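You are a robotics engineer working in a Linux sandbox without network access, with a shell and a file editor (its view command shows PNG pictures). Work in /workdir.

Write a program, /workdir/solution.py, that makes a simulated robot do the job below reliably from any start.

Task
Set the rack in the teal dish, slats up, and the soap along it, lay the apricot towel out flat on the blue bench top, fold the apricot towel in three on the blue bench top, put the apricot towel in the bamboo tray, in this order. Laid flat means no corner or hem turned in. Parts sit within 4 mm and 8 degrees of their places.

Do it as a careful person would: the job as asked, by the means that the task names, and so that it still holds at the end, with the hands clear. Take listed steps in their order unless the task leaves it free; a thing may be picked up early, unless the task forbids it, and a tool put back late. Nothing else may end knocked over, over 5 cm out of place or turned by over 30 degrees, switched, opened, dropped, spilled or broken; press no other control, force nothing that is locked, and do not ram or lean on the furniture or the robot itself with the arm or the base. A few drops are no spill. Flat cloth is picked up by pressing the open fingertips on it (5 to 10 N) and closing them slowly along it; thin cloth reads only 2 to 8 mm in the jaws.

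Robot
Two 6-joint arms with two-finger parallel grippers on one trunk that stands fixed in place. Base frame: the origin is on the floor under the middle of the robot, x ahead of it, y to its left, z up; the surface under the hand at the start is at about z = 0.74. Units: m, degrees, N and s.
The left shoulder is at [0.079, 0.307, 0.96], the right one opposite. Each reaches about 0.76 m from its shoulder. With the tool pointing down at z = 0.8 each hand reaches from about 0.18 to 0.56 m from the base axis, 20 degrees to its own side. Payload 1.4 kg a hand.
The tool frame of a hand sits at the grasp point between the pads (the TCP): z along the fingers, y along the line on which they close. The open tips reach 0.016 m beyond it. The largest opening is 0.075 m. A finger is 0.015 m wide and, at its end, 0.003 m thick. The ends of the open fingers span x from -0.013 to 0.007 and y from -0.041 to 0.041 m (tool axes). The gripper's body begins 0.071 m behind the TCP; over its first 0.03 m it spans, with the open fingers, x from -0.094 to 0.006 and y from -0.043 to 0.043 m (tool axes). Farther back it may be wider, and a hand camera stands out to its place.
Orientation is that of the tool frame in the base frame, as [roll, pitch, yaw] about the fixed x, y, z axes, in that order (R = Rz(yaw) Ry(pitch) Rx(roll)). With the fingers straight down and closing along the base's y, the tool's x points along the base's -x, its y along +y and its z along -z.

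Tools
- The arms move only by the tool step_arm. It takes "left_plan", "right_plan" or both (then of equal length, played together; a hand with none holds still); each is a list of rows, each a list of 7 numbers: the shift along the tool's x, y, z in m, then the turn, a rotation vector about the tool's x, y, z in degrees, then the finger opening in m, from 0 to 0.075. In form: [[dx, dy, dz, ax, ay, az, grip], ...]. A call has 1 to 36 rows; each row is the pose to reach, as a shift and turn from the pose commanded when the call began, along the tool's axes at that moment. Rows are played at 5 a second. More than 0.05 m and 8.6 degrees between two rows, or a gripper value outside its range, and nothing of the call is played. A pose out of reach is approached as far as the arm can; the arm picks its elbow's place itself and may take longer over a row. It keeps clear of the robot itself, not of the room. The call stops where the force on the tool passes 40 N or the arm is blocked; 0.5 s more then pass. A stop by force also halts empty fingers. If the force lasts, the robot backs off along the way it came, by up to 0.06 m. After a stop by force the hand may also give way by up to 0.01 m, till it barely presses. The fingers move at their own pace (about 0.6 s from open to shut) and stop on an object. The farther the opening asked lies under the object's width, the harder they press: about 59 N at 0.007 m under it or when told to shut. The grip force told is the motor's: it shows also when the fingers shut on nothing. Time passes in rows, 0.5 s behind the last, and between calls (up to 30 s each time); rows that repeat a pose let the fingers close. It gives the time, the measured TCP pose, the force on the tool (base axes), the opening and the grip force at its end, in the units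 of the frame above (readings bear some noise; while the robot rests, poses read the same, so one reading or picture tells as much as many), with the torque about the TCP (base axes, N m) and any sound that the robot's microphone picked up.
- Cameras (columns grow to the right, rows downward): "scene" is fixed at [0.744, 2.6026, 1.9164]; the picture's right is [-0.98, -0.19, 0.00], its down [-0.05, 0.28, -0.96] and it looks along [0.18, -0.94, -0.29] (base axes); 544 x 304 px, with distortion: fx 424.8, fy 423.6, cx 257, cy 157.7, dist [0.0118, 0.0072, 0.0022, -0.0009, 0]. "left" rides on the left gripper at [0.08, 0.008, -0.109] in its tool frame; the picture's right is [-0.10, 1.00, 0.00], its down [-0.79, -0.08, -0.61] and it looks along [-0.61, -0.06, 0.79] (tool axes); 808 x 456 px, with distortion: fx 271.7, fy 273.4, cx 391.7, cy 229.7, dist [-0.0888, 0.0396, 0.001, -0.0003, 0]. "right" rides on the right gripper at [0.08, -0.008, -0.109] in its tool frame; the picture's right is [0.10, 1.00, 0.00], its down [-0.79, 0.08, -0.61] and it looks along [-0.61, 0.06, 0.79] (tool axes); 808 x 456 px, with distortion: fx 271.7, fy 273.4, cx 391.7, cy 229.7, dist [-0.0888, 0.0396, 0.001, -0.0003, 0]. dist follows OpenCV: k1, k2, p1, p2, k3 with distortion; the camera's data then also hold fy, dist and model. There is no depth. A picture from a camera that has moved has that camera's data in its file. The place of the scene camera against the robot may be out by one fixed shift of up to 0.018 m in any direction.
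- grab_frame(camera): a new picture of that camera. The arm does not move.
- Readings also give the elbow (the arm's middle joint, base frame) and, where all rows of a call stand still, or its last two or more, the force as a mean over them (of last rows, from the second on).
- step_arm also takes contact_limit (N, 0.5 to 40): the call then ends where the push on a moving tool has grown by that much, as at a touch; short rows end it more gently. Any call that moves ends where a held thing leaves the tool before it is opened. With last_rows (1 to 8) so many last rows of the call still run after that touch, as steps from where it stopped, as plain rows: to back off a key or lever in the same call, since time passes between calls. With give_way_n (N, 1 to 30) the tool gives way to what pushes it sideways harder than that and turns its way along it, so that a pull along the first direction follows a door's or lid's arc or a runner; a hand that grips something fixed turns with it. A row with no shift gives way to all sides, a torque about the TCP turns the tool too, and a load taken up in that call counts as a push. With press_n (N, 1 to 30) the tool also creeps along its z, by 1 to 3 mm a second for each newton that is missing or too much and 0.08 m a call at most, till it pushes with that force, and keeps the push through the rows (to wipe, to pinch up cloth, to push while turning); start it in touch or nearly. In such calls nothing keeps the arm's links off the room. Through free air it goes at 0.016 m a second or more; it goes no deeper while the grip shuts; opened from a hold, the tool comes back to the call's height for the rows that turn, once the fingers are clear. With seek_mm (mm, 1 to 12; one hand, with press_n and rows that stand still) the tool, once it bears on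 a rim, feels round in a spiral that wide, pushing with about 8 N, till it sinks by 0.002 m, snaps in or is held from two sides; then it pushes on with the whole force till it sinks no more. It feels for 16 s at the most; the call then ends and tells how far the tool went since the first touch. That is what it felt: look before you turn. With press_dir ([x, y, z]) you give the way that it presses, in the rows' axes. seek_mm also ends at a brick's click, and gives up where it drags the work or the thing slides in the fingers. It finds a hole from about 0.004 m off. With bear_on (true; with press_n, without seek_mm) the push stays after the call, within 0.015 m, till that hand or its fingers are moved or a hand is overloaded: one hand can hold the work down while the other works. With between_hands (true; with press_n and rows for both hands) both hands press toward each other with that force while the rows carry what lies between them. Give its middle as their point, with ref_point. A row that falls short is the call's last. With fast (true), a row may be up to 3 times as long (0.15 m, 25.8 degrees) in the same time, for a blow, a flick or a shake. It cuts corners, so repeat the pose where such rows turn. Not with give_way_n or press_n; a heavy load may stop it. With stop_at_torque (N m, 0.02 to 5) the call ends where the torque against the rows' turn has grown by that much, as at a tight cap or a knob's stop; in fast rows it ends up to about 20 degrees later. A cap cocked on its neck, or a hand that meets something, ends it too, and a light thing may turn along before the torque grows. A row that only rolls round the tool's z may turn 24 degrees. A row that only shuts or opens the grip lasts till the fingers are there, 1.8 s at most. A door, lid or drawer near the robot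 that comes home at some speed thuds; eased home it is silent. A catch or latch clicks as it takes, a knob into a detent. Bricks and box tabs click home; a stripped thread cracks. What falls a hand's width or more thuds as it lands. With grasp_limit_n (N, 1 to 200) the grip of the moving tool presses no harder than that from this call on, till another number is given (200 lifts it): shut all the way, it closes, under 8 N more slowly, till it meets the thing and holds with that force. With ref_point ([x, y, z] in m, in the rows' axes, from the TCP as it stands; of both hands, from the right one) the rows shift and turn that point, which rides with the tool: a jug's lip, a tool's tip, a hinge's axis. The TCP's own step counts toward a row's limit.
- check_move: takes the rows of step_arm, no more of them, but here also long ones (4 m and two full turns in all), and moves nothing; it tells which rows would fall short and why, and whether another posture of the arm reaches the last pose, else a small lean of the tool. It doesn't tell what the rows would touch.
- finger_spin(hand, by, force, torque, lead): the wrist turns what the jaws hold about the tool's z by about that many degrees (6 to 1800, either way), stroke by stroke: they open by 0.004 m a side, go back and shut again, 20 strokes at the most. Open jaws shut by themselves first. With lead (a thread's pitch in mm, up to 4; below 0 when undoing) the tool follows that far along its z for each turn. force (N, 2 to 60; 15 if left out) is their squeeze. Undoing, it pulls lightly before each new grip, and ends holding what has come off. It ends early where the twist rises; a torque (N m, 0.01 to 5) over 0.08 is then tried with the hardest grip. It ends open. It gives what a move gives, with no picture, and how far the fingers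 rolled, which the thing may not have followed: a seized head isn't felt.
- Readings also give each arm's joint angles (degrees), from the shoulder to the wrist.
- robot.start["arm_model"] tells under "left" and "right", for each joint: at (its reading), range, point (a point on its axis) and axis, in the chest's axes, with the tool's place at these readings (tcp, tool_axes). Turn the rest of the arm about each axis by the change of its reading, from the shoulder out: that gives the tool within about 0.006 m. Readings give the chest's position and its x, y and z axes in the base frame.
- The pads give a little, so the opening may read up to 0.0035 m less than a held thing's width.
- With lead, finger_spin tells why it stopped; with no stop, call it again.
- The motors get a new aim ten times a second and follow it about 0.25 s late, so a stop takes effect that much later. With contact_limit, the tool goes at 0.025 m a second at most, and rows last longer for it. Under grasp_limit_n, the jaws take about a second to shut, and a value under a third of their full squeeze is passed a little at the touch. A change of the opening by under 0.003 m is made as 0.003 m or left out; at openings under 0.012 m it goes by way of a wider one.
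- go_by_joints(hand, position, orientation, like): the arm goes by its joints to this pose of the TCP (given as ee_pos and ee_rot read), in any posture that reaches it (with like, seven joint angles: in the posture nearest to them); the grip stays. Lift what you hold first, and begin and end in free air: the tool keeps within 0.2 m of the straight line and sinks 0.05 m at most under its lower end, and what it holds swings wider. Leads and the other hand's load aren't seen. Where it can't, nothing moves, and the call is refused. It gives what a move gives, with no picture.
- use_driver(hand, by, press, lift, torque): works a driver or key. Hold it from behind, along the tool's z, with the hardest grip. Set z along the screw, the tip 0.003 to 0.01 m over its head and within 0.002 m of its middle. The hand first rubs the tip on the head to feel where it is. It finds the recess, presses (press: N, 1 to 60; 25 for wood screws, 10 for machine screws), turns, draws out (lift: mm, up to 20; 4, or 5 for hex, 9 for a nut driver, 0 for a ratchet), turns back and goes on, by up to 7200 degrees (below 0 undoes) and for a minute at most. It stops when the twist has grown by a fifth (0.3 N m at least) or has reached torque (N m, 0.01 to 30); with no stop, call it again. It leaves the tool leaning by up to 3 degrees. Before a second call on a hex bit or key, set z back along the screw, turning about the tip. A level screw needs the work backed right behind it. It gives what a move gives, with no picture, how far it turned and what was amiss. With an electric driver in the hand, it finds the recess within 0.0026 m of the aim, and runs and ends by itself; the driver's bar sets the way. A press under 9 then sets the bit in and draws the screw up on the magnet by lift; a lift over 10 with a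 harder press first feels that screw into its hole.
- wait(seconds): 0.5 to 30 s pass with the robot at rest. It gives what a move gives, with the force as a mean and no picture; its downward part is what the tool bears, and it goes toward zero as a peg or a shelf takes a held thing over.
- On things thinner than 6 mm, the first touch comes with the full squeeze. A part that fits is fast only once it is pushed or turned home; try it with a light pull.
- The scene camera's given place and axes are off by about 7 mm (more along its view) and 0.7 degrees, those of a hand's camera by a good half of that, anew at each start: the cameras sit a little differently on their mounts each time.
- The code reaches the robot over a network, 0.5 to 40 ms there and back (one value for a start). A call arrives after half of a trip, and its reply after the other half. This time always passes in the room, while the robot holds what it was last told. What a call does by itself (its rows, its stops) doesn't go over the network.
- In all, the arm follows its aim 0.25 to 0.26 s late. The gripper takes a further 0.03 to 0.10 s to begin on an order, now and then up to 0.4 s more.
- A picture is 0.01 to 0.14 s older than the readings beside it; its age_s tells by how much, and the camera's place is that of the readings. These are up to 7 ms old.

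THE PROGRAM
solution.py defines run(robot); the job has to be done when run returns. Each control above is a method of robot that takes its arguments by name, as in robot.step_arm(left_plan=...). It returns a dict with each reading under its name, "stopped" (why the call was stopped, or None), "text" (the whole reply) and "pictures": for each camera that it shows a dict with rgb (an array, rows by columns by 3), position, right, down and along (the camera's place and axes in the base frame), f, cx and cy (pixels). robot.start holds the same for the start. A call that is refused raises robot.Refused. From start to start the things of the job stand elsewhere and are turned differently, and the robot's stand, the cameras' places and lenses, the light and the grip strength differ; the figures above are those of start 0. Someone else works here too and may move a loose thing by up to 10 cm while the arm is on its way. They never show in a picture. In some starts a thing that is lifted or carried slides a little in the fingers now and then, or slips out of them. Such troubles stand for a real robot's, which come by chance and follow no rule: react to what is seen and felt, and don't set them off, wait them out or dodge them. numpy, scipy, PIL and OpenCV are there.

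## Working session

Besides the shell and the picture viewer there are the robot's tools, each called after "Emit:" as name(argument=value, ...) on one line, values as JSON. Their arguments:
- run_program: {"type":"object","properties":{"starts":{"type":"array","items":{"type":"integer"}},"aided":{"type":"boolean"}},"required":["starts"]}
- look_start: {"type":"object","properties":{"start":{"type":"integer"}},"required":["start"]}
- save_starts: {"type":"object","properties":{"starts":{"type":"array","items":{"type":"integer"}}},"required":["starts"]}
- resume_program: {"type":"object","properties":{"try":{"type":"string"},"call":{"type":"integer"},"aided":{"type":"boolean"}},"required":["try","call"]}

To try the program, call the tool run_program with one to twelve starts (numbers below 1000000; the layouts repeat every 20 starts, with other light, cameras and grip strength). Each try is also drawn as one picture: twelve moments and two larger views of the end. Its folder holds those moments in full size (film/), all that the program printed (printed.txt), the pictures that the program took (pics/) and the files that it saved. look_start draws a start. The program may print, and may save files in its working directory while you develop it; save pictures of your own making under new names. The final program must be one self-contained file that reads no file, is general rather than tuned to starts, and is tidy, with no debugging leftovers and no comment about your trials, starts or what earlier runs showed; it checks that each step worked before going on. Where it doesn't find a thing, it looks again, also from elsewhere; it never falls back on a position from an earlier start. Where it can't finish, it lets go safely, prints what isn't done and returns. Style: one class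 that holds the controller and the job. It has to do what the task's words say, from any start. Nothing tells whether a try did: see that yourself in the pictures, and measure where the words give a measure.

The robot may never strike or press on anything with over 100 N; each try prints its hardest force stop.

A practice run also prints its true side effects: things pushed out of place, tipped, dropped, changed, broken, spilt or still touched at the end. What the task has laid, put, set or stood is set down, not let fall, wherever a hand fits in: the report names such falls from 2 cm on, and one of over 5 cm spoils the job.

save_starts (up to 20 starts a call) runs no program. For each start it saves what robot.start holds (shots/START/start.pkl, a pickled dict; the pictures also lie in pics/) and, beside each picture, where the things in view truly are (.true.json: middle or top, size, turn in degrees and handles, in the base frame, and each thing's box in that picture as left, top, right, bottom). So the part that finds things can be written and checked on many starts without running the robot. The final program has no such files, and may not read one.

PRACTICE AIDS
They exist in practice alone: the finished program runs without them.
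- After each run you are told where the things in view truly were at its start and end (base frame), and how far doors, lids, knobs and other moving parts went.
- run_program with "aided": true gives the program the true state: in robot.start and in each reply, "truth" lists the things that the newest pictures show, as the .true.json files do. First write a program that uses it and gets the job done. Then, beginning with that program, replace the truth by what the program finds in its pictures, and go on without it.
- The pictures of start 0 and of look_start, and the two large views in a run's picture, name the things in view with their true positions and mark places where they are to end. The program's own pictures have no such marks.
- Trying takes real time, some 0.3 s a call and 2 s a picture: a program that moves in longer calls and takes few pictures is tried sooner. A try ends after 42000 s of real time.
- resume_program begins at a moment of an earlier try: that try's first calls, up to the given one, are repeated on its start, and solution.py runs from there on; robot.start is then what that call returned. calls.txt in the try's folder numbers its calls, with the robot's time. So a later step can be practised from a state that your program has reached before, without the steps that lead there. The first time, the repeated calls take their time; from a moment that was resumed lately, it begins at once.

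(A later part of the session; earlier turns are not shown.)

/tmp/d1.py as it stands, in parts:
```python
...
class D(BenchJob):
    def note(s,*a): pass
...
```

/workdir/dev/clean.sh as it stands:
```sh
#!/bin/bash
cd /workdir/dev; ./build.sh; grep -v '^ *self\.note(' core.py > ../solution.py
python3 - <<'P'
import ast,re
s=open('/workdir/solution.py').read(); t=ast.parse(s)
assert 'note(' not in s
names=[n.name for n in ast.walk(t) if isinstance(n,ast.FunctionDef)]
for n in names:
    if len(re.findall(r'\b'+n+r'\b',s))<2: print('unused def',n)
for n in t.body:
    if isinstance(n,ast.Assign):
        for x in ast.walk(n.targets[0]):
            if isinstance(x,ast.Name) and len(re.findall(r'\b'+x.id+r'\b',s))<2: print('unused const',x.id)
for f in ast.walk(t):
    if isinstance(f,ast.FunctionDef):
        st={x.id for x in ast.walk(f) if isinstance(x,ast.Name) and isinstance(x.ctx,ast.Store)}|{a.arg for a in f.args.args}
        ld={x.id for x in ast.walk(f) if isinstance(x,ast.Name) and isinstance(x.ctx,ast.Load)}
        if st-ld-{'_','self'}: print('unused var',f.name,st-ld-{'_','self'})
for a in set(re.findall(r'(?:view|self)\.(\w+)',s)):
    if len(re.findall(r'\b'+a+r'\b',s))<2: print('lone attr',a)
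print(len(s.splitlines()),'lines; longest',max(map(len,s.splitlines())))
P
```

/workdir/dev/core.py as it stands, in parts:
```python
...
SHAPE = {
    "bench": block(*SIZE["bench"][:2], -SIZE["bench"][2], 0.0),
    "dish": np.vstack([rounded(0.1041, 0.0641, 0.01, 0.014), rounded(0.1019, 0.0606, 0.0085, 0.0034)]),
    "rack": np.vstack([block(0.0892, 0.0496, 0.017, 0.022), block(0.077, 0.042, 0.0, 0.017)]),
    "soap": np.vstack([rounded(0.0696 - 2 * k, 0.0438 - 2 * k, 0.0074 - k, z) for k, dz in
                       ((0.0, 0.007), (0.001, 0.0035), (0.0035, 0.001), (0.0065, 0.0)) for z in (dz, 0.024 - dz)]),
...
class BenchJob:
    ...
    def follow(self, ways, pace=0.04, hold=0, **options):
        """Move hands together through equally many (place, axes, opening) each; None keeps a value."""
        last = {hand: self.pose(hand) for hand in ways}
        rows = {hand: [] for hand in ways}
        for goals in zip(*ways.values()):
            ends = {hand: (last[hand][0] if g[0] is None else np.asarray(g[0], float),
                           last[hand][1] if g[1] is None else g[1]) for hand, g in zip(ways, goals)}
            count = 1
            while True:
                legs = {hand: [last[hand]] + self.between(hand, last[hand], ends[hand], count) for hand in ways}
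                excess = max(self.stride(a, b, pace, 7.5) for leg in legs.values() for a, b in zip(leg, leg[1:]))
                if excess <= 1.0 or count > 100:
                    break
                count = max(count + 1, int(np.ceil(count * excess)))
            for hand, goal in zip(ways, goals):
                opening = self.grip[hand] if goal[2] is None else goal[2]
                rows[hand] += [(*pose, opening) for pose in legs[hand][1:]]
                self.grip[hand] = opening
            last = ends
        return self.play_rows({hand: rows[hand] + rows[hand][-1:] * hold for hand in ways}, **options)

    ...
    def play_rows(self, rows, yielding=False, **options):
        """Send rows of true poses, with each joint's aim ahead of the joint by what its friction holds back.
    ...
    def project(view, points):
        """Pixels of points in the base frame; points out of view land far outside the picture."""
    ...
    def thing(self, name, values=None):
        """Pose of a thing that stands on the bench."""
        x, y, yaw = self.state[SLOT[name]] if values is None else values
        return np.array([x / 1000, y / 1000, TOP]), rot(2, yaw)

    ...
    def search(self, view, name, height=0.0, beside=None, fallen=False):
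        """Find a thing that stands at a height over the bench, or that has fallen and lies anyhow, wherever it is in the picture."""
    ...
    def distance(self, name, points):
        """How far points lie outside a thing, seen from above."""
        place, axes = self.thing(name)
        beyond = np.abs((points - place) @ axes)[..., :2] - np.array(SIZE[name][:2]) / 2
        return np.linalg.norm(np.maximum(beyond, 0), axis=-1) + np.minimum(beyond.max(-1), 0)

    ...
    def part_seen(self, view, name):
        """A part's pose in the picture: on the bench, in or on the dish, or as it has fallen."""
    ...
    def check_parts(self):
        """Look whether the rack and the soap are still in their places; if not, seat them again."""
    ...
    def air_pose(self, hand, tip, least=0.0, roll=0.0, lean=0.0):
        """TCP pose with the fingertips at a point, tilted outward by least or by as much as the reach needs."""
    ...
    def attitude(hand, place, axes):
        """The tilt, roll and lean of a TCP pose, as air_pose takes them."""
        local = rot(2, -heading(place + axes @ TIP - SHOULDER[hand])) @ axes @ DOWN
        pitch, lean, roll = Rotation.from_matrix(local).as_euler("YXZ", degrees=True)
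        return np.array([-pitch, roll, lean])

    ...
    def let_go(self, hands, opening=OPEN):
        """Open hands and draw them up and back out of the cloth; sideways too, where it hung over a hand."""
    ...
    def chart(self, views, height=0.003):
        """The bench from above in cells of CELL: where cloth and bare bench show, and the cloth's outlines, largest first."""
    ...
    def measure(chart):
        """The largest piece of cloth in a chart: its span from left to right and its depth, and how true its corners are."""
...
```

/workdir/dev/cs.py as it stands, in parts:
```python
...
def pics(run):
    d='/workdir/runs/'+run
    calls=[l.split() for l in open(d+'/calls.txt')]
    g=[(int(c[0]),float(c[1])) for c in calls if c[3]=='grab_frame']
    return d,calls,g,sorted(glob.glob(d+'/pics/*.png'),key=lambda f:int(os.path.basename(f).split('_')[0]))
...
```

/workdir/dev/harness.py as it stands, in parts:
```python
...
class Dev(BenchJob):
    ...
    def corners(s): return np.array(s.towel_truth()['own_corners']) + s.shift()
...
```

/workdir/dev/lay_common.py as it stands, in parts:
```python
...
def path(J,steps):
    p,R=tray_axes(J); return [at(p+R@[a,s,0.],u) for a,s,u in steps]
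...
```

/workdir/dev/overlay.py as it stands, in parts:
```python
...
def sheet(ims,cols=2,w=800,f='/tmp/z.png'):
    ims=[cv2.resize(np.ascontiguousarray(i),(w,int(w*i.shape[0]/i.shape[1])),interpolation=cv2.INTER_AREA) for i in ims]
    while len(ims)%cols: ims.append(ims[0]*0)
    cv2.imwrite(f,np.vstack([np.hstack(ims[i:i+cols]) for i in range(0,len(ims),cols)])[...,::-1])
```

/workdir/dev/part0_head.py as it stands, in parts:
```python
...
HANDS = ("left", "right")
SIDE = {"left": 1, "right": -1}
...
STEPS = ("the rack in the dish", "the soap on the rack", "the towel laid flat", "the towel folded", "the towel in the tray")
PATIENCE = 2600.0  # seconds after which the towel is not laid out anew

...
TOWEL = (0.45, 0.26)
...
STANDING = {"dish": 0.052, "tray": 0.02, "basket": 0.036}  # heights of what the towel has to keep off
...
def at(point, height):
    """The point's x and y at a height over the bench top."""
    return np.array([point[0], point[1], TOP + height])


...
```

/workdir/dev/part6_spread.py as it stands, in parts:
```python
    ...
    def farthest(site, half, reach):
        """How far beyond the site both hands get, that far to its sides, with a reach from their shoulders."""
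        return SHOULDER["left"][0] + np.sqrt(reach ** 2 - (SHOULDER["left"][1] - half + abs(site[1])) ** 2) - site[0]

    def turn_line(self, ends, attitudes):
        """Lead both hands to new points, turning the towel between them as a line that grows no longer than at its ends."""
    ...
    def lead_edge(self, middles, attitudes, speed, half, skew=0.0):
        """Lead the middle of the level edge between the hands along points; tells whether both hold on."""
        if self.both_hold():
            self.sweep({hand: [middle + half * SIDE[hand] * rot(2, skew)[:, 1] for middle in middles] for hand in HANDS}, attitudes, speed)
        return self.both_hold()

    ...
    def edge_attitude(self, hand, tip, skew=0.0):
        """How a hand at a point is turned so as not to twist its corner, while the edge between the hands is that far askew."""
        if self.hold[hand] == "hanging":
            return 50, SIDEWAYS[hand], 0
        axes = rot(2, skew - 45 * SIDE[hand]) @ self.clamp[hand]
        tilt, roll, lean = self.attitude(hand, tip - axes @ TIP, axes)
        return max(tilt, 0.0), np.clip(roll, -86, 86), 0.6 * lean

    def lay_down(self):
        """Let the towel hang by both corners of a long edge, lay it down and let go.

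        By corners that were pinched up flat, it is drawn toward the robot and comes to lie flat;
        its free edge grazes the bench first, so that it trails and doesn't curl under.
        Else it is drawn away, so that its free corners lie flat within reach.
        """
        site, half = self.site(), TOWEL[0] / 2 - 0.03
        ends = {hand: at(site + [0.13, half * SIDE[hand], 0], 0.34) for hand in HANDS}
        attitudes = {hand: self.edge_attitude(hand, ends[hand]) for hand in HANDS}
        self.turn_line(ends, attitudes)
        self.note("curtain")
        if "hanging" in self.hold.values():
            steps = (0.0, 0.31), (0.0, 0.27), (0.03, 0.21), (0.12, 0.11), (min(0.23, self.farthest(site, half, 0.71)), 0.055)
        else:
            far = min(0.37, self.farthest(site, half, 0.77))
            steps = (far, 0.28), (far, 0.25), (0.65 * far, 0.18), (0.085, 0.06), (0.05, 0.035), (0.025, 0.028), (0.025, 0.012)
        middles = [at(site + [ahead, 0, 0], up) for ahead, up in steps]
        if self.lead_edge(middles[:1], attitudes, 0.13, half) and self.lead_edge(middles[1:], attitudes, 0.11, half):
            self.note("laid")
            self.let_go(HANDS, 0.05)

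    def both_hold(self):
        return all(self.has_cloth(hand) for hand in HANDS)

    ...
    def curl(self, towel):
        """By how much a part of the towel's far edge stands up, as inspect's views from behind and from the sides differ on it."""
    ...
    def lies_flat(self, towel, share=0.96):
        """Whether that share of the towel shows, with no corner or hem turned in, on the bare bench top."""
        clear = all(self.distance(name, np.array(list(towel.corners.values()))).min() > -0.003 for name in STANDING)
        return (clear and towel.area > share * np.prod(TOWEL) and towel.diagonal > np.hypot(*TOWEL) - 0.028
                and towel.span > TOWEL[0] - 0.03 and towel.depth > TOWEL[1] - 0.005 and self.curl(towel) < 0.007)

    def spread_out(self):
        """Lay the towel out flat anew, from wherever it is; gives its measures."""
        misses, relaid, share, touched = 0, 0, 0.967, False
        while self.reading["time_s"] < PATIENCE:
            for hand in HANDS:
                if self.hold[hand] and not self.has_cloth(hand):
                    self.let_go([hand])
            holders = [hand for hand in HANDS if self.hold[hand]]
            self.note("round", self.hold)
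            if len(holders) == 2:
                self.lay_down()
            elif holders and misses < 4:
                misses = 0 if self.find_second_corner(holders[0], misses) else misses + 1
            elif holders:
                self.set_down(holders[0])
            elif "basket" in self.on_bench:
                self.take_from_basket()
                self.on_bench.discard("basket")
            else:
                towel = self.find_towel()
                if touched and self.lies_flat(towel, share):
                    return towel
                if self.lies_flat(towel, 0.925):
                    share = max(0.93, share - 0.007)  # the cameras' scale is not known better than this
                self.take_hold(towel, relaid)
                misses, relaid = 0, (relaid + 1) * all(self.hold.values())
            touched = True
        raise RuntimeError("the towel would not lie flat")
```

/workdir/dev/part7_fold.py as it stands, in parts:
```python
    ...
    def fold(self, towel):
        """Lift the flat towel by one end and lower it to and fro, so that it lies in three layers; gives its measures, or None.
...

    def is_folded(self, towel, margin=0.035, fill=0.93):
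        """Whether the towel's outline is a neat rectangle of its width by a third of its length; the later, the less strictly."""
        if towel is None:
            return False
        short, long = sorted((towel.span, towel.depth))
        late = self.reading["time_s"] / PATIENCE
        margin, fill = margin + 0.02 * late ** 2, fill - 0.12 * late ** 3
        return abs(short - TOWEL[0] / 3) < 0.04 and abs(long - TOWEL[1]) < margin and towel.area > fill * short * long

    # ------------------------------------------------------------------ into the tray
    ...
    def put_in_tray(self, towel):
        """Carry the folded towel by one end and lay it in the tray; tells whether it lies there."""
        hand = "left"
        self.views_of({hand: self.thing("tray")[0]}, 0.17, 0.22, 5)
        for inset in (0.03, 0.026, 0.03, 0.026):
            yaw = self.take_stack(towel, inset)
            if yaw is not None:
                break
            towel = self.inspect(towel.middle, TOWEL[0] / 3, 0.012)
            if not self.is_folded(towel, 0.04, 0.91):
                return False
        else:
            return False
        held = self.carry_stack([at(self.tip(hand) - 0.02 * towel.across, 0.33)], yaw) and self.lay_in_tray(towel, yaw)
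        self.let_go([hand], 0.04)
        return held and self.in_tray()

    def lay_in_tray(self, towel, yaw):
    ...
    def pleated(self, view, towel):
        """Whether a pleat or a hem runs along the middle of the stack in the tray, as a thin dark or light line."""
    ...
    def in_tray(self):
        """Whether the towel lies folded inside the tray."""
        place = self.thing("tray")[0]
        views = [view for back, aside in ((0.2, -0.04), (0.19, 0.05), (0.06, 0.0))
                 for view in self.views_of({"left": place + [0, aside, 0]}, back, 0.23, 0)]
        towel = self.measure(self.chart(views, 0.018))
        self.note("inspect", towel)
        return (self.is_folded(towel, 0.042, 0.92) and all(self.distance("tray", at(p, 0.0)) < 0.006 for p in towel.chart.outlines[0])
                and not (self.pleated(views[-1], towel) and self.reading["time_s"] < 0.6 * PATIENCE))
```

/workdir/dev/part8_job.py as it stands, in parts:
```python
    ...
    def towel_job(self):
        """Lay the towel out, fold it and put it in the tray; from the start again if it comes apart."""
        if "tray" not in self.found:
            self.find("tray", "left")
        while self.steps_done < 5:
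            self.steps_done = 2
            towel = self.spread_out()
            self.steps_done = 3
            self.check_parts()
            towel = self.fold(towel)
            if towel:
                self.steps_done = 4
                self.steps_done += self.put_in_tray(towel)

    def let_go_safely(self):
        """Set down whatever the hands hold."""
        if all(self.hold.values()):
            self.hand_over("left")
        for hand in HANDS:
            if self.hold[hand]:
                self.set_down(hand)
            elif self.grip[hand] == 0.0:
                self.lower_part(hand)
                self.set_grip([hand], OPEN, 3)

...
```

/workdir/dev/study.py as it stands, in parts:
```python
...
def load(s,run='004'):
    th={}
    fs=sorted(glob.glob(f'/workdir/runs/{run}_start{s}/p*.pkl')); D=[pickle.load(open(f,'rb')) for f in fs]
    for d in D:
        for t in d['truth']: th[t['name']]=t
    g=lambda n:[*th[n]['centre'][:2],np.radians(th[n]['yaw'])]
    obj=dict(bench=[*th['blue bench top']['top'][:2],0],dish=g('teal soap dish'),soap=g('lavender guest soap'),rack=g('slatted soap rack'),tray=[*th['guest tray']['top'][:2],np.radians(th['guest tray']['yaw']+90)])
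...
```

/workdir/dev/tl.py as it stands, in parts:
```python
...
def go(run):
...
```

```bash
cd /workdir/runs; python3 - <<'P'
import glob,re
import numpy as np
rows=[]
for f in sorted(glob.glob('/workdir/runs/0[456]*/log.txt')):
    L=[l for l in open(f) if 'seen rack' in l]
    if not L or f.split('/')[3][:3] not in('052','054','057','064','044'): continue
    m=re.search(r'est \[(.*?)\].*true \[(.*?)\]',L[-1])
    if not m: continue
    e,t=[np.array(x.split(),float) for x in m.groups()]
    rows.append((np.hypot(*t[:2]),f.split('/')[3],e[:2],t[:2],np.hypot(*(e-t)[:2]),len(L)))
rows.sort(key=lambda r:-r[0])
for r in rows[:12]: print('%.1f'%r[0],*r[1:4],'bias %.1f'%r[4],r[5])
print(len(rows),'mean err',np.mean([r[0] for r in rows]),'mean bias',np.mean([r[4] for r in rows]))
P
cd ../dev; cat part3_parts.py
```

```text
4.2 064_start625 [-1.4  0.6] [-3.  3.] bias 2.9 1
3.0 057_start571 [-0.7  1.4] [0. 3.] bias 1.7 1
3.0 064_start616 [ 0.7 -0.8] [3. 0.] bias 2.4 1
2.2 044_start501 [0.5 0.2] [2. 1.] bias 1.7 1
2.2 044_start512 [ 0.4 -0.1] [ 2. -1.] bias 1.8 1
2.2 057_start319 [-1.1 -0.6] [-2. -1.] bias 1.0 3
2.2 064_start607 [2.1 0.2] [2. 1.] bias 0.8 3
2.2 064_start675 [1.1 0.3] [2. 1.] bias 1.1 1
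2.0 044_start506 [1.2 0.4] [2. 0.] bias 0.9 1
2.0 054_start547 [-1.2 -0.1] [-2.  0.] bias 0.8 3
2.0 057_start303 [-0.9 -0.7] [-2.  0.] bias 1.3 3
2.0 064_start653 [-0.7  0.6] [0. 2.] bias 1.6 1
41 mean err 1.462910481968836 mean bias 1.056052082564383

    # ------------------------------------------------------------------ finding things

    def survey(self):
        """Look over the bench from several postures, so that both arms are modelled.

        The later postures are taken only till all fingertips have shown against the bare bench.
        """
        for count, (x, y, z, yaw, tilt) in enumerate(((0.32, 0.22, 0.99, -10, 0), (0.42, 0.27, 0.97, -75, 0), (0.36, 0.16, 0.92, 20, 0),
                                                      (0.45, 0.16, 0.93, -15, 15), (0.5, 0.16, 0.91, -30, 20), (0.48, 0.15, 0.96, 0, 20))):
            if count > 2 and len(self.tips_known) == len(HANDS):
                break
            self.follow({hand: [(np.array([x, 0.04 + y * SIDE[hand], z]), facing(yaw * SIDE[hand], tilt), OPEN)]
                         for hand in HANDS}, hold=1)
            if "bench" not in self.found:
                self.place_bench([self.take_view(hand) for hand in HANDS])
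            for hand in HANDS:
                self.look(hand)

    def park(self, hands):
        """Take hands up and out of the way."""
        hands = [hand for hand in hands if np.linalg.norm(self.pose(hand)[0] - self.rest_pose(hand)[0]) > 0.03]
        if hands:
            self.rise(hands, 0.12)
            self.follow({hand: [(*self.rest_pose(hand), None)] for hand in hands})

    def lookouts(self, first):
        """Pictures of the bench from one place after another, beginning with the given hand."""
        for x, y, z, yaw, tilt in ((0.33, 0.13, 0.95, -10, 0), (0.42, 0.3, 0.98, -60, 10), (0.3, 0.3, 0.99, 15, 5),
                                   (0.5, 0.1, 0.98, -25, 25), (0.26, 0.05, 0.93, -30, 0), (0.55, 0.35, 0.98, 10, 25)):
            for hand in (first, OTHER[first]):
                self.park([OTHER[hand]])
                self.rise([hand], 0.12)
                self.move(hand, np.array([x, y * SIDE[hand], z]), facing(yaw * SIDE[hand], tilt), hold=1)
                yield self.look(hand)

    def find(self, name, hand):
        """Look from place to place until a thing that stands on the bench is seen."""
        if not any(name in view.seen for view in self.lookouts(hand)):
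            raise RuntimeError(f"the {name} is not to be seen")

    # ------------------------------------------------------------------ rack and soap

    def place_of(self, name):
        """Where a part belongs."""
        place, axes = self.thing("dish")
        return at(place + axes @ self.rack_offset * (0.5 if name == "soap" else 0.0), SEAT[name]), axes

    @staticmethod
    def grasp_pose(pose, flip, tilt, above=0.0):
        """TCP pose for taking a part by its long sides."""
        axes = pose[1] @ facing(flip, tilt)
        return pose[0] + GRASP_HEIGHT * pose[1][:, 2] + [0, 0, above] - axes @ TIP, axes

    @staticmethod
    def righted(pose, like, steepest=0.0):
        """A part's pose with no lean to its side, and at most that slope lengthwise; it points the same way as like."""
        along = pose[1][:, 0] * np.copysign(1, pose[1][:, 0] @ like[1][:, 0])
        pitch = -np.degrees(np.arcsin(np.clip(along[2], -steepest, steepest)))
        axes = rot(2, heading(along)) @ rot(1, pitch if abs(pitch) > 6 else 0.0)
        return pose[0] + 0.012 * (pose[1][:, 2] - axes[:, 2]), axes

    def plan_carry(self, source, target):
        """The hand, the flips at both ends and the tilt that best reach both poses, or None."""
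        options = []
        for hand in HANDS:
            for tilt in (0, 8, -8, 16, 24, 32):
                ends = [max((min(self.slack(hand, *self.grasp_pose(pose, flip, tilt, above)) for above in (0.0, 0.06)), flip)
                            for flip in (0, 180)) for pose in (source, target)]
                room = min(ends[0][0], ends[1][0])
                if room > 3:
                    options.append((min(room, 18) - 0.3 * abs(tilt) - 20 * (hand == self.missed_with), hand, ends[0][1], ends[1][1], tilt))
        return max(options)[1:] if options else None

    def distance(self, name, points):
        """How far points lie outside a thing, seen from above."""
        place, axes = self.thing(name)
        beyond = np.abs((points - place) @ axes)[..., :2] - np.array(SIZE[name][:2]) / 2
        return np.linalg.norm(np.maximum(beyond, 0), axis=-1) + np.minimum(beyond.max(-1), 0)

    def room_for_part(self, spot, source):
        """Whether a part that comes from source can be set down at a spot."""
        others = [name for name in self.on_bench if name in STANDING or np.linalg.norm(self.thing(name)[0] - source) > 0.01]
        return self.distance("bench", spot) < -0.06 and all(self.distance(name, spot) > 0.07 for name in others)

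    def halfway(self, source, target):
        """A free spot on the bench from which a part can be carried on, where no single carry does it."""
        near = self.thing("bench")[0][0] - SIZE["bench"][0] / 2
        spots = [(at((x, y), 0.0), rot(2, yaw)) for x in np.arange(near + 0.07, 0.62, 0.03)
                 for y in self.thing("bench")[0][1] + np.arange(-0.2, 0.16, 0.03) for yaw in (0, 45, 90, 135)]
        for spot in sorted(spots, key=lambda spot: np.linalg.norm(spot[0] - [0.4, 0.0, TOP])):
            if self.room_for_part(spot[0], source[0]) and self.plan_carry(source, spot) and self.plan_carry(spot, target):
                return spot
        raise RuntimeError("a part is out of reach")

    def part_seen(self, view, name):
        """A part's pose in the picture: on the bench, in or on the dish, or as it has fallen."""
        if name in view.seen:
            return self.thing(name)
        beside = view.mask["bench"] | view.mask["dish"] | (view.mask["wood"] & (name == "soap"))
        match = self.track(view, name, self.place_of(name), [12, 12, 4, 8, 8, 8], beside, margin=24)
        if match and name == "soap" and match.pose[1][2, 2] > np.cos(np.radians(9)):
            # Its round edges let a slight lean pass for a shift; on the rack it can't lean.
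            level = self.track(view, name, self.place_of(name), [12, 12, 0.3, 0, 0, 8], beside, margin=24)
            if level and level.flaw < 0.2 and self.sits(name, level.pose, 0.012, 30):
                return level.pose
        if match is None or match.agreeing < 0.75 * len(match.rays):
            match = self.search(view, name, SEAT[name], beside) or match
        if match is None or self.distance("dish", match.pose[0]) > 0.02:
            match = self.search(view, name)
        if match is None or match.flaw > 0.04:
            fallen = self.search(view, name, 0.01, beside, fallen=True)
            if fallen and fallen.flaw < (0.25 * match.flaw if match else 0.1):
                return fallen.pose
        return match.pose if match and match.doubt[:2].max() < 2.5 else None

    def pick(self, name, source, target):
        """Take a part up. Gives the hand that tried, and the part's pose in its tool frame or None."""
        opening, source = SIZE[name][1] + 0.016, self.righted(source, source)
        for _ in range(6):
            plan = self.plan_carry(source, target) or self.plan_carry(source, self.halfway(source, target))
            hand, flip, _, tilt = plan
            hover = self.grasp_pose(source, flip, tilt, 0.035)
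            self.park([OTHER[hand]])
            if self.stride(self.pose(hand), hover, 0.02, 12) > 1:
                self.rise([hand], 0.08)
                self.move(hand, hover[0] + [0, 0, 0.04], hover[1], opening)
            self.move(hand, *hover, opening, pace=0.025, hold=1)
            seen = self.part_seen(self.look(hand), name)
            if seen is None:
                return hand, None
            expected, source = source, self.righted(seen, source, 0.7)
            if not self.plan_carry(source, source):
                source = self.righted(seen, source)
            if self.stride(expected, source, 0.008, 9) < 1:
                break
        else:
            return hand, None
        gap, roll = self.distance("dish", source[0]), abs(seen[1][2, 1])
        if (roll < 0.3 or gap < 0.003) and self.close_on(hand, name, source, flip, tilt, 0.003 + 0.012 * roll):
            (place, axes), half = self.pose(hand), 0.012 * source[1][:, 2]
            inside = axes.T @ (source[0] + half - place) * [1, 0, 1] - axes.T @ half
            self.on_bench.discard(name)
            self.move(hand, place + [0, 0, TOP + CARRY_HEIGHT - source[0][2] + 0.04 * abs(source[1][2, 0])], axes)
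            return hand, (inside, facing(flip, tilt).T)
        self.set_grip([hand], OPEN, 3)
        self.rise([hand], 0.08)
        if gap > 0.003 and (roll > 0.3 or gap < 0.04 or np.hypot(*source[0][:2]) < 0.26):
            self.slide_clear(hand, name, seen)
        return hand, None

    def close_on(self, hand, name, source, flip, tilt, within):
        """Go down round a part and shut the jaws, if the hand gets that near to its grasp; tells whether it has the part."""
        grasp = self.grasp_pose(source, flip, tilt)
        self.settle(hand, *self.grasp_pose(source, flip, tilt, 0.016), 0.002, 3)
        if np.linalg.norm((self.pose(hand)[0] - grasp[0])[:2]) < 0.006 and not self.move(hand, *grasp, pace=0.006, contact_limit=8):
            self.settle(hand, *grasp, 0.0008, 4)
        if np.linalg.norm((self.pose(hand)[0] - grasp[0]) * [0.6, 0.6, 1]) > within:
            return False
        self.set_grip([hand], 0.0, 6, grasp_limit_n=25)
        return self.holds(hand, name)

    def slide_clear(self, hand, name, pose):
        """Slide a part that the gripper can't get round clear of the trunk and other things, with the fingertips pressed on it.

        One that stands on its edge is drawn crosswise, so that it comes to lie flat.
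        """
        points, along = SHAPE[name] @ pose[1].T + pose[0], heading(pose[1][:, 0])
        top = np.r_[points.mean(0)[:2], points[:, 2].max()]

        def worth(way):
            end = top + 0.05 * rot(2, way)[:, 0]
            gaps = [self.distance(other, end) for other in (self.on_bench & self.found) - {name}]
            return min(0.06, np.hypot(*end[:2]) - 0.21, -self.distance("bench", end), *gaps) + 0.02 * abs(np.sin(np.radians(way - along)))

        shift = 0.05 * rot(2, max(range(0, 360, 15), key=worth))[:, 0]
        easy = self.pinch_pose(hand, top, along) if np.hypot(*top[:2]) > 0.26 else None
        axes = easy[1] if easy else facing(0.0, -5)
        self.follow({hand: [(top + [0, 0, up] - axes @ TIP, axes, 0.025) for up in (0.04, 0.006)]}, pace=0.02)
        for slide in (0.0, 1.0):
            self.press(hand, [0.025] * 9, 4, slide * shift)
        self.move(hand, self.pose(hand)[0] + [0, 0, 0.07], opening=OPEN)

    def holds(self, hand, name):
        return -0.007 < self.width(hand) - SIZE[name][1] < 0.006

    def held_pose(self, view, name, held):
        """A held part's pose in the tool frame, corrected by the picture."""
        place, axes = view.tool
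        beside = view.mask["bench"] | view.mask["dish"] | (view.mask["wood"] & (name == "soap"))
        match = self.track(view, name, (place + axes @ held[0], axes @ held[1]), [10, 2, 3, 1.5, 6, 2], beside, margin=30)
        return held if match is None else (axes.T @ (match.pose[0] - place), axes.T @ match.pose[1])

    def carry_pose(self, hand, held, target, above):
        """TCP pose that has the held part level, that high over the target; a hand that is nearly there isn't turned round."""
        poses = []
        for flip in (0, 180):
            axes = target[1] @ rot(2, flip) @ held[1].T
            poses.append((target[0] + [0, 0, above] - axes @ held[0], axes))
        return max(poses, key=lambda pose: self.slack(hand, *pose) + 25 * (self.stride(self.pose(hand), pose, 0.06, 30) < 1))

    def put(self, hand, name, held, spot=None):
        """Carry the held part to its place, or to a spot on the bench, and set it down."""
        clear = 0.018 if name == "rack" else 0.01
        above, trims, checks = clear, 0, 0
        for _ in range(14):
            target = spot or self.place_of(name)
            far = np.linalg.norm((self.tip(hand) - target[0])[:2]) > 0.018
            if far:
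                above = clear
            goal = self.carry_pose(hand, held, target, TOP + CARRY_HEIGHT - target[0][2] if far else above)
            if self.slack(hand, *goal) < (-8 if spot else 0):
                spot = self.halfway_in_hand(hand, held)
                continue
            if far:
                self.rise([hand], CARRY_HEIGHT + GRASP_HEIGHT)
                self.move(hand, *goal, pace=0.025, hold=1)
            else:
                self.settle(hand, *goal, *((0.0015, 2) if above == clear else (0.0008, 4)))
            if not self.holds(hand, name):
                break
            view = self.look(hand)
            held = self.held_pose(view, name, held)
            if not spot and "dish" not in view.seen and checks < 2:
                self.rise([hand], 0.1 + 0.03 * checks)
                self.look(hand)
                above, checks = clear, checks + 1
                continue
            target = spot or self.place_of(name)
            off = self.carry_pose(hand, held, target, above)[0] - self.pose(hand)[0]
            if far or np.linalg.norm(off) > (0.004 if above == clear else 0.006):
                above = clear
            elif above == clear:
                place, axes = self.carry_pose(hand, held, target, 0.0)
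                low = np.clip(0.0 if spot else TOP + RIM_CLEAR - (place + axes @ TIP)[2], 0.0015, 0.008)
                self.settle(hand, *self.carry_pose(hand, held, target, clear - 0.003), 0.001, 4)
                self.settle(hand, *self.carry_pose(hand, held, target, max(low, 0.005)), 0.0012, 2)
                if self.pose(hand)[0][2] < place[2] + low + 0.0075:
                    above = low
            elif np.hypot(*off[:2]) < 0.0012 + 0.0003 * trims:
                break
            else:
                trims += 1
        else:
            self.lower_part(hand)
        self.release_part(hand, name)

    def release_part(self, hand, name):
        """Open the hand and draw it up. Where the dish's wall keeps it from opening, it rocks itself free and opens a little higher."""
        place, axes = self.pose(hand)
        for higher in (0.004, 0.006, 0.008, 0.01, 0.01):
            self.set_grip([hand], SIZE[name][1] + 0.01, 3)
            if self.width(hand) < SIZE[name][1] + 0.007:
                self.set_grip([hand], SIZE[name][1] + 0.01, 2)
            if self.width(hand) > SIZE[name][1] + 0.007:
                break
            tip = place + axes @ TIP + [0, 0, higher]
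            self.set_grip([hand], 0.0, 4, grasp_limit_n=200)
            self.settle(hand, tip - axes @ TIP, axes, 0.001, 3)
            self.follow({hand: [(tip - axes @ rot(1, lean) @ TIP, axes @ rot(1, lean), None) for lean in (7, -7, 0)]}, hold=1)
            self.settle(hand, tip - axes @ TIP, axes, 0.001, 3)
        else:
            raise RuntimeError(f"the hand can't let go of the {name}")
        place = self.pose(hand)[0]
        self.follow({hand: [(place + [0, 0, 0.02], None, None), (place + [0, 0, 0.045], None, OPEN)]}, pace=0.012, hold=2)

    def lower_part(self, hand):
        """Go straight down with a held part till it touches."""
        for height, limit in ((CARRY_HEIGHT, 20), (0.0, 6), (0.0, 6)):
            drop = self.tip(hand)[2] - TOP - GRASP_HEIGHT - height
            if drop > 0.002:
                self.move(hand, self.pose(hand)[0] - [0, 0, drop], contact_limit=limit)

    def halfway_in_hand(self, hand, held):
        """A free spot on the bench that the hand reaches with the part as it holds it."""
        place, axes = self.pose(hand)
        spots = [(at(place + rot(2, a)[:, 0] * r, 0.0), rot(2, heading((axes @ held[1])[:, 0])))
                 for r in (0.0, 0.04, 0.08, 0.12, 0.16) for a in range(0, 360, 30)]
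        for spot in spots:
            if self.room_for_part(spot[0], place) and self.slack(hand, *self.carry_pose(hand, held, spot, 0.02)) > 3:
                return spot
        raise RuntimeError("no free spot for a part")

    def sits(self, name, pose, within, turned):
        """Whether a part with that pose lies level in its place: in the middle of the dish, the soap also of the rack."""
        place, axes = self.thing("dish")
        off, twist = (pose[0] - at(place, SEAT[name])) @ axes, wrap(heading(pose[1][:, 0]) - heading(axes[:, 0]), 180)
        aside = max(np.hypot(*off[:2]), np.hypot(*(off - self.rack_offset * (name == "soap"))[:2]))
        return abs(off[2]) < 0.0045 and pose[1][2, 2] > np.cos(np.radians(6.5)) and aside < within and abs(twist) < turned

    def rack_astray(self, view, soap, within=0.0032):
        """Whether a picture from over the dish shows the rack out of its place; the soap, at that pose, may hide most of it."""
        place, axes = self.place_of("rack")
        if "dish" not in view.seen or np.linalg.norm((view.tool[0] - place)[:2]) > 0.05:
            return False
        match = self.track(view, "rack", (place, axes), [12, 12, 1, 1, 1, 8], view.mask["bench"] | view.mask["dish"], margin=24)
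        if match is None or match.flaw > 0.15 or match.doubt[:2].max() > 1.6:
            return soap is None or not self.sits("soap", soap, 0.02, 90)
        nearer = unit((view.place - place) * [1, 1, 0])  # with its far end hidden, the rack seems a little nearer than it is
        seeming = np.clip((match.pose[0] - place) @ nearer, 0.0, 0.0013)
        return not self.sits("rack", (match.pose[0] - seeming * nearer, match.pose[1]), within, 6.5)

    def seat(self, name, source=None, astray=False):
        """Bring a part from a pose, if that is known, to its place and check it there; again if it isn't well within the limits.

        Where the rack has gone astray, the soap waits on the bench till the rack is seated anew.
        """
        hand = "right" if name == "rack" else "left"
        for attempt in range(12):
            if "dish" not in self.found:
                self.find("dish", hand)
            source = source or next(filter(None, (self.part_seen(view, name) for view in self.lookouts(hand))), None)
            if source is None:
                raise RuntimeError(f"the {name} is not to be seen")
            if astray and self.distance("dish", source[0]) > 0.06:
                self.seat("rack", self.place_of("rack"))
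                astray = False
            spot = self.halfway(self.righted(source, source), self.place_of(name)) if astray else None
            hand, held = self.pick(name, source, spot or self.place_of(name))
            self.missed_with = None if held else hand
            if held:
                if not spot and self.slack(hand, *self.carry_pose(hand, held, self.place_of(name), 0.02)) <= 0:
                    spot = self.halfway(self.righted(source, source), self.place_of(name))
                self.put(hand, name, held, spot)
            view = self.look(hand)
            source = self.part_seen(view, name) if held else None
            astray = astray or bool(name == "soap" and held and self.rack_astray(view, source, 0.0032 + 0.0001 * attempt))
            if source and not astray and "dish" in view.seen and self.sits(name, source, SEATED[name] + 0.00015 * attempt, 4.5):
                if name == "rack":
                    place, axes = self.place_of(name)
                    self.rack_offset = axes.T @ (source[0] - place) * [1, 1, 0]
                return
        raise RuntimeError(f"the {name} would not sit in its place")

    def check_parts(self):
        """Look whether the rack and the soap are still in their places; if not, seat them again."""
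        for above in (0.05, 0.065, 0.04):
            place = self.place_of("soap")
            hand, flip, _, tilt = self.plan_carry(place, place) or ("left", 0, 0, 24)
            self.make_room(OTHER[hand])
            self.rise([hand], 0.09)
            self.move(hand, *self.grasp_pose(place, flip, tilt, above), OPEN, hold=1)
            view = self.look(hand)
            soap = self.part_seen(view, "soap")
            astray = self.rack_astray(view, soap)
            if soap and not astray and self.sits("soap", soap, 0.0034, 7):
                return
        self.seat("soap", soap, astray)
```

```bash
cd /workdir/dev; export PYTHONPATH=$PYTHONPATH:.:/tmp; mkdir -p old61; cp part*.py old61/; python3 - <<'P'
s=open('part6_spread.py').read()
a=s.index('    def lay_down(self):'); b=s.index('    def both_hold(self):')
s=s[:a]+'''    def swing_out(self, site, far, half, attitudes):
        """Land the hanging towel's free edge that far beyond the site with a short swing, so that it points outward."""
        sides = {hand: np.array([0.0, half * SIDE[hand], 0.0]) for hand in HANDS}
        attitudes = {hand: self.attitude(hand, *self.air_pose(hand, at(site + [far, 0, 0] + sides[hand], 0.23), *attitudes[hand]))
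                     for hand in HANDS}
        steps = (0.15, 0.3), (0.075, 0.285), (0.0, 0.27), (0.0, 0.235), (0.015, 0.205), (0.04, 0.19), (0.07, 0.18), (0.09, 0.175)
        middles = [at(site + [far - back, 0, 0], up) for back, up in steps]
        if self.lead_edge(middles[:1], attitudes, 0.13, half):
            self.play_rows({hand: [(*self.air_pose(hand, middle + sides[hand], *attitudes[hand]), 0.0) for middle in middles[1:]]
                            for hand in HANDS}, yielding=True, fast=True)

    def lay_down(self):
        """Let the towel hang by both corners of a long edge, lay it down and let go.

        By corners that were pinched up flat, it is drawn toward the robot and comes to lie flat;
        its free edge grazes the bench first, or is swung out where there is no room to trail it, so that it doesn't curl under.
        Else it is drawn away, so that its free corners lie flat within reach.
        """
        site, half = self.site(), TOWEL[0] / 2 - 0.03
        ends = {hand: at(site + [0.13, half * SIDE[hand], 0], 0.34) for hand in HANDS}
        attitudes = {hand: self.edge_attitude(hand, ends[hand]) for hand in HANDS}
        self.turn_line(ends, attitudes)
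        self.note("curtain")

        def lead(speed, *steps):
            return self.lead_edge([at(site + [ahead, 0, 0], up) for ahead, up in steps], attitudes, speed, half)

        far, last = min(0.37, self.farthest(site, half, 0.77)), ((0.085, 0.06), (0.05, 0.035), (0.025, 0.028), (0.025, 0.012))
        if "hanging" in self.hold.values():
            far = min(0.23, self.farthest(site, half, 0.71))
            laid = lead(0.13, (0.0, 0.31)) and lead(0.11, (0.0, 0.27), (0.03, 0.21), (0.12, 0.11), (far, 0.055))
        elif far > 0.33:
            laid = lead(0.13, (far, 0.28)) and lead(0.11, (far, 0.25), (0.65 * far, 0.18), *last)
        else:
            self.swing_out(site, far, half, attitudes)
            laid = lead(0.11, *last)
        if laid:
            self.note("laid")
            self.let_go(HANDS, 0.05)

'''+s[b:]
old=s[s.index('        """Whether that share of the towel shows'):s.index('    def spread_out')]
s=s.replace(old,'''        """Whether that share of the towel shows, with no corner or hem turned in, on the bare bench top; the later, the less strictly."""
        clear = all(self.distance(name, np.array(list(towel.corners.values()))).min() > -0.003 for name in STANDING)
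        slack = 0.01 * (self.reading["time_s"] / PATIENCE) ** 3
        return (clear and towel.area > (share - 3 * slack) * np.prod(TOWEL) and towel.diagonal > np.hypot(*TOWEL) - 0.028 - slack
                and towel.span > TOWEL[0] - 0.03 - slack and towel.depth > TOWEL[1] - 0.005 - slack and self.curl(towel) < 0.007 + slack / 2)

''')
open('part6_spread.py','w').write(s)
s=open('part7_fold.py').read()
old='''        margin, fill = margin + 0.02 * late ** 2, fill - 0.12 * late ** 3
        return abs(short - TOWEL[0] / 3) < 0.04 and abs(long - TOWEL[1]) < margin and towel.area > fill * short * long
'''
assert old in s
s=s.replace(old,'''        margin, fill, most = margin + 0.02 * late ** 2, fill - 0.12 * late ** 3, (0.4 + 0.08 * late ** 2) * np.prod(TOWEL)
        return abs(short - TOWEL[0] / 3) < 0.04 and abs(long - TOWEL[1]) < margin and fill * short * long < towel.area < most
''')
s=s.replace('"""Carry the folded towel by one end and lay it in the tray; tells whether it lies there."""','"""Carry the folded towel by one end and lay it in the tray; tells whether it came there."""')
assert '        return held and self.in_tray()\n' in s
s=s.replace('        return held and self.in_tray()\n','        return held\n')
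open('part7_fold.py','w').write(s)
s=open('part8_job.py').read()
old=s[s.index('        while self.steps_done < 5:'):s.index('    def let_go_safely')]
s=s.replace(old,'''        doubts = 0
        while doubts < 4 and self.reading["time_s"] < 0.85 * PATIENCE:
            self.steps_done = 2
            towel = self.spread_out()
            self.steps_done = 3
            self.check_parts()
            towel = self.fold(towel)
            self.steps_done += bool(towel)
            if towel and self.put_in_tray(towel):
                if self.in_tray():
                    self.steps_done = 5
                    return
                doubts += 1
        raise RuntimeError("the towel would not stay neatly folded")

''')
open('part8_job.py','w').write(s)
s=open('part0_head.py').read(); s=s.replace('PATIENCE = 2600.0','PATIENCE = 3000.0'); open('part0_head.py','w').write(s)
P
./clean.sh; cat > /tmp/a1.py <<'P'
from tl import *
for d in sorted(glob.glob('/workdir/runs/058_*')+glob.glob('/workdir/runs/061_*')):
    run=os.path.basename(d)
    if run[-3:] in('618','633','635'): continue
    d,calls,g,F=pics(run); N=[a[0] for a in g]; import json
    pos={a[0]:(json.load(open(f[:-3]+'json'))['position'],'left' in f) for a,f in zip(g,F[3:])}
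    ns=[n for n in N if n>100 and all(n+k in pos and pos[n+k][1] and pos[n+k][0][1]>.25 and pos[n+k][0][2]>1.0 for k in (0,2,4))]
    n=min(x for x in ns if x>max(ns)-6)
    Q=[load(run,n+k) for k in (0,2,4)]; J=Q[-1][0]; V=[q[1] for q in Q]; f=J.measure(J.chart(V,.018))
    print(run,n,'share %.3f'%(f.area/.117),J.is_folded(f,.042,.92),J.pleated(V[-1],f),flush=True)
P
python3 /tmp/a1.py; ls ../runs/064_start625/p0[1-6]*; grep -n "seen rack" -B2 ../runs/064_start625/log.txt | cut -c1-150; cat overlay.py | head -40
```

```text
unused def __init__
2009 lines; longest 147
058_start600 282 share 0.349 True False
058_start601 359 share 0.353 True False
058_start602 290 share 0.348 True False
058_start603 537 share 0.350 True False
058_start604 283 share 0.356 True False
058_start605 367 share 0.351 True False
058_start606 584 share 0.363 False True
058_start607 352 share 0.354 True False
058_start608 303 share 0.352 True False
058_start611 309 share 0.342 True False
058_start616 340 share 0.344 True False
061_start623 456 share 0.347 True False
061_start625 397 share 0.364 True False
061_start626 361 share 0.402 False False
061_start629 319 share 0.363 True False
061_start630 351 share 0.350 True False
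061_start632 394 share 0.351 True False
061_start634 345 share 0.348 True False
061_start637 240 share 0.365 True False
061_start638 268 share 0.358 True False
061_start639 437 share 0.348 True False
../runs/064_start625/p010_left.pkl
../runs/064_start625/p011_right.pkl
../runs/064_start625/p013_left.pkl
../runs/064_start625/p014_right.pkl
../runs/064_start625/p016_left.pkl
../runs/064_start625/p017_right.pkl
../runs/064_start625/p021_right.pkl
../runs/064_start625/p031_right.pkl
../runs/064_start625/p033_right.pkl
../runs/064_start625/p043_right.pkl
../runs/064_start625/p046_right.pkl
../runs/064_start625/p051_left.pkl
../runs/064_start625/p061_left.pkl
../runs/064_start625/p062_left.pkl
46-45 41.1 play_rows<release_part<put 7 R[0.451 0.019 0.06 ] w0.0750 F[0.4, -0.2, -1.1] 
47-46 look right ['dish', 'soap']
48:    seen rack est [-1.4  0.6  8.2] 0.8 2 true [-3  3  7] 1 0
import numpy as np, cv2
from core import *
def draw(J,v,extra=None):
    im=v.picture['rgb'].copy(); K=2; im=cv2.resize(im,None,fx=K,fy=K,interpolation=cv2.INTER_CUBIC)
    P=lambda pts:((J.project(v,pts)+.5)*K-.5)
    for n,(rays,_) in getattr(v,'evidence',{}).items():
        if len(rays):
            for p in P(v.place+(rays*v.scale+v.shift)@v.axes.T): cv2.circle(im,tuple(np.clip(p,-999,3000).round().astype(int).tolist()),1,(255,0,0),-1)
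    for n in J.found:
        if n not in SHAPE or (n!='bench' and n not in J.on_bench): continue
        p,R=J.thing(n); S=SHAPE[n]@R.T+p
        if n=='bench':
            for a,b in((1,3),(3,7),(7,5),(5,1)):
                q=P(S[a]+(S[b]-S[a])*np.linspace(0,1,60)[:,None]); cv2.polylines(im,[(q.clip(-3000,5000)*16).astype(np.int32)],False,(255,255,0),1,cv2.LINE_AA,4)
        else:
            h=cv2.convexHull((P(S).clip(-3000,5000)*16).astype(np.int32)); cv2.polylines(im,[h],True,(0,255,0) if n in v.seen else (0,0,255),1,cv2.LINE_AA,4)
    for ray,pt in J.fingertips(v): cv2.circle(im,tuple(P(v.place+(ray*v.scale+v.shift)@v.axes.T)[0].round().astype(int).tolist()),3,(255,0,255),-1)
    return im[::-1,::-1]
def sheet(ims,cols=2,w=800,f='/tmp/z.png'):
    ims=[cv2.resize(np.ascontiguousarray(i),(w,int(w*i.shape[0]/i.shape[1])),interpolation=cv2.INTER_AREA) for i in ims]
    while len(ims)%cols: ims.append(ims[0]*0)
    cv2.imwrite(f,np.vstack([np.hstack(ims[i:i+cols]) for i in range(0,len(ims),cols)])[...,::-1])
```

```bash
cd /workdir/dev; export PYTHONPATH=$PYTHONPATH:.:/tmp; python3 - <<'P'
s=open('part8_job.py').read()
s=s.replace('''        while doubts < 4 and self.reading["time_s"] < 0.85 * PATIENCE:
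''','''        while True:
''').replace('''                doubts += 1
        raise RuntimeError("the towel would not stay neatly folded")
''','''                doubts += 1
                if doubts > 3 or self.reading["time_s"] > 0.8 * PATIENCE:
                    raise RuntimeError("the towel would not lie neatly in the tray")
''')
open('part8_job.py','w').write(s)
s=open('part7_fold.py').read()
s=s.replace('def is_folded(self, towel, margin=0.035, fill=0.93):','def is_folded(self, towel, margin=0.035, fill=0.93, share=0.4):').replace('(0.4 + 0.08 * late ** 2)','(share + 0.08 * late ** 2)')
old='''        return (self.is_folded(towel, 0.042, 0.92) and all(self.distance("tray", at(p, 0.0)) < 0.006 for p in towel.chart.outlines[0])
'''
assert old in s
s=s.replace(old,old.replace('0.92)','0.92, 0.39)'))
open('part7_fold.py','w').write(s)
P
./clean.sh; cat > /tmp/r1.py <<'P'
from relook import *
import overlay
ims=[]
for run,ns in (('064_start625',(33,43,46)),('064_start616',None)):
    if ns is None:
        import re
        L=open(f'/workdir/runs/{run}/log.txt').read().splitlines(); ns=[int(L[i-1].split()[0]) for i,l in enumerate(L) if ' rack est' in l][-3:]
    for n in ns:
        J,v=load(run,n)[:2]; p=J.part_seen(v,'rack') if n==ns[-1] else None
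        K=4; c=J.project(v,J.thing('dish')[0][None])[0].astype(int); x0,y0=max(0,c[0]-150),max(0,min(456-220,c[1]-110))
        im=cv2.resize(v.picture['rgb'],None,fx=K,fy=K,interpolation=cv2.INTER_CUBIC); P=lambda pts:((J.project(v,pts)+.5)*K-.5)
        for nm,(rays,_) in getattr(v,'evidence',{}).items():
            if nm=='dish':
                for q in P(v.place+(rays*v.scale+v.shift)@v.axes.T): cv2.circle(im,tuple(q.round().astype(int).tolist()),2,(255,0,0),-1)
        for nm,pose in (('dish',J.thing('dish')),('rack',p)):
            if pose is not None: cv2.polylines(im,[cv2.convexHull((P(SHAPE[nm]@pose[1].T+pose[0])*16).astype(np.int32))],True,(255,255,0),2,cv2.LINE_AA,4)
        ims.append(im[y0*K:(y0+220)*K,x0*K:(x0+300)*K][::-1,::-1]); print(run,n,sorted(v.seen),J.thing('dish')[0].round(4))
overlay.sheet(ims,3,640)
P
python3 /tmp/r1.py
```

```text
unused def __init__
2010 lines; longest 147
064_start625 33 ['bench', 'dish', 'soap'] [0.5 0.  0.7]
064_start625 43 ['bench', 'dish'] [0.5 0.  0.7]
064_start625 46 ['bench', 'dish', 'soap'] [0.5 0.  0.7]
064_start616 38 ['bench', 'dish', 'soap'] [0.4 0.1 0.7]
064_start616 42 ['bench', 'dish', 'soap'] [0.4 0.1 0.7]
064_start616 45 ['bench', 'dish', 'soap'] [0.4 0.1 0.7]
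```

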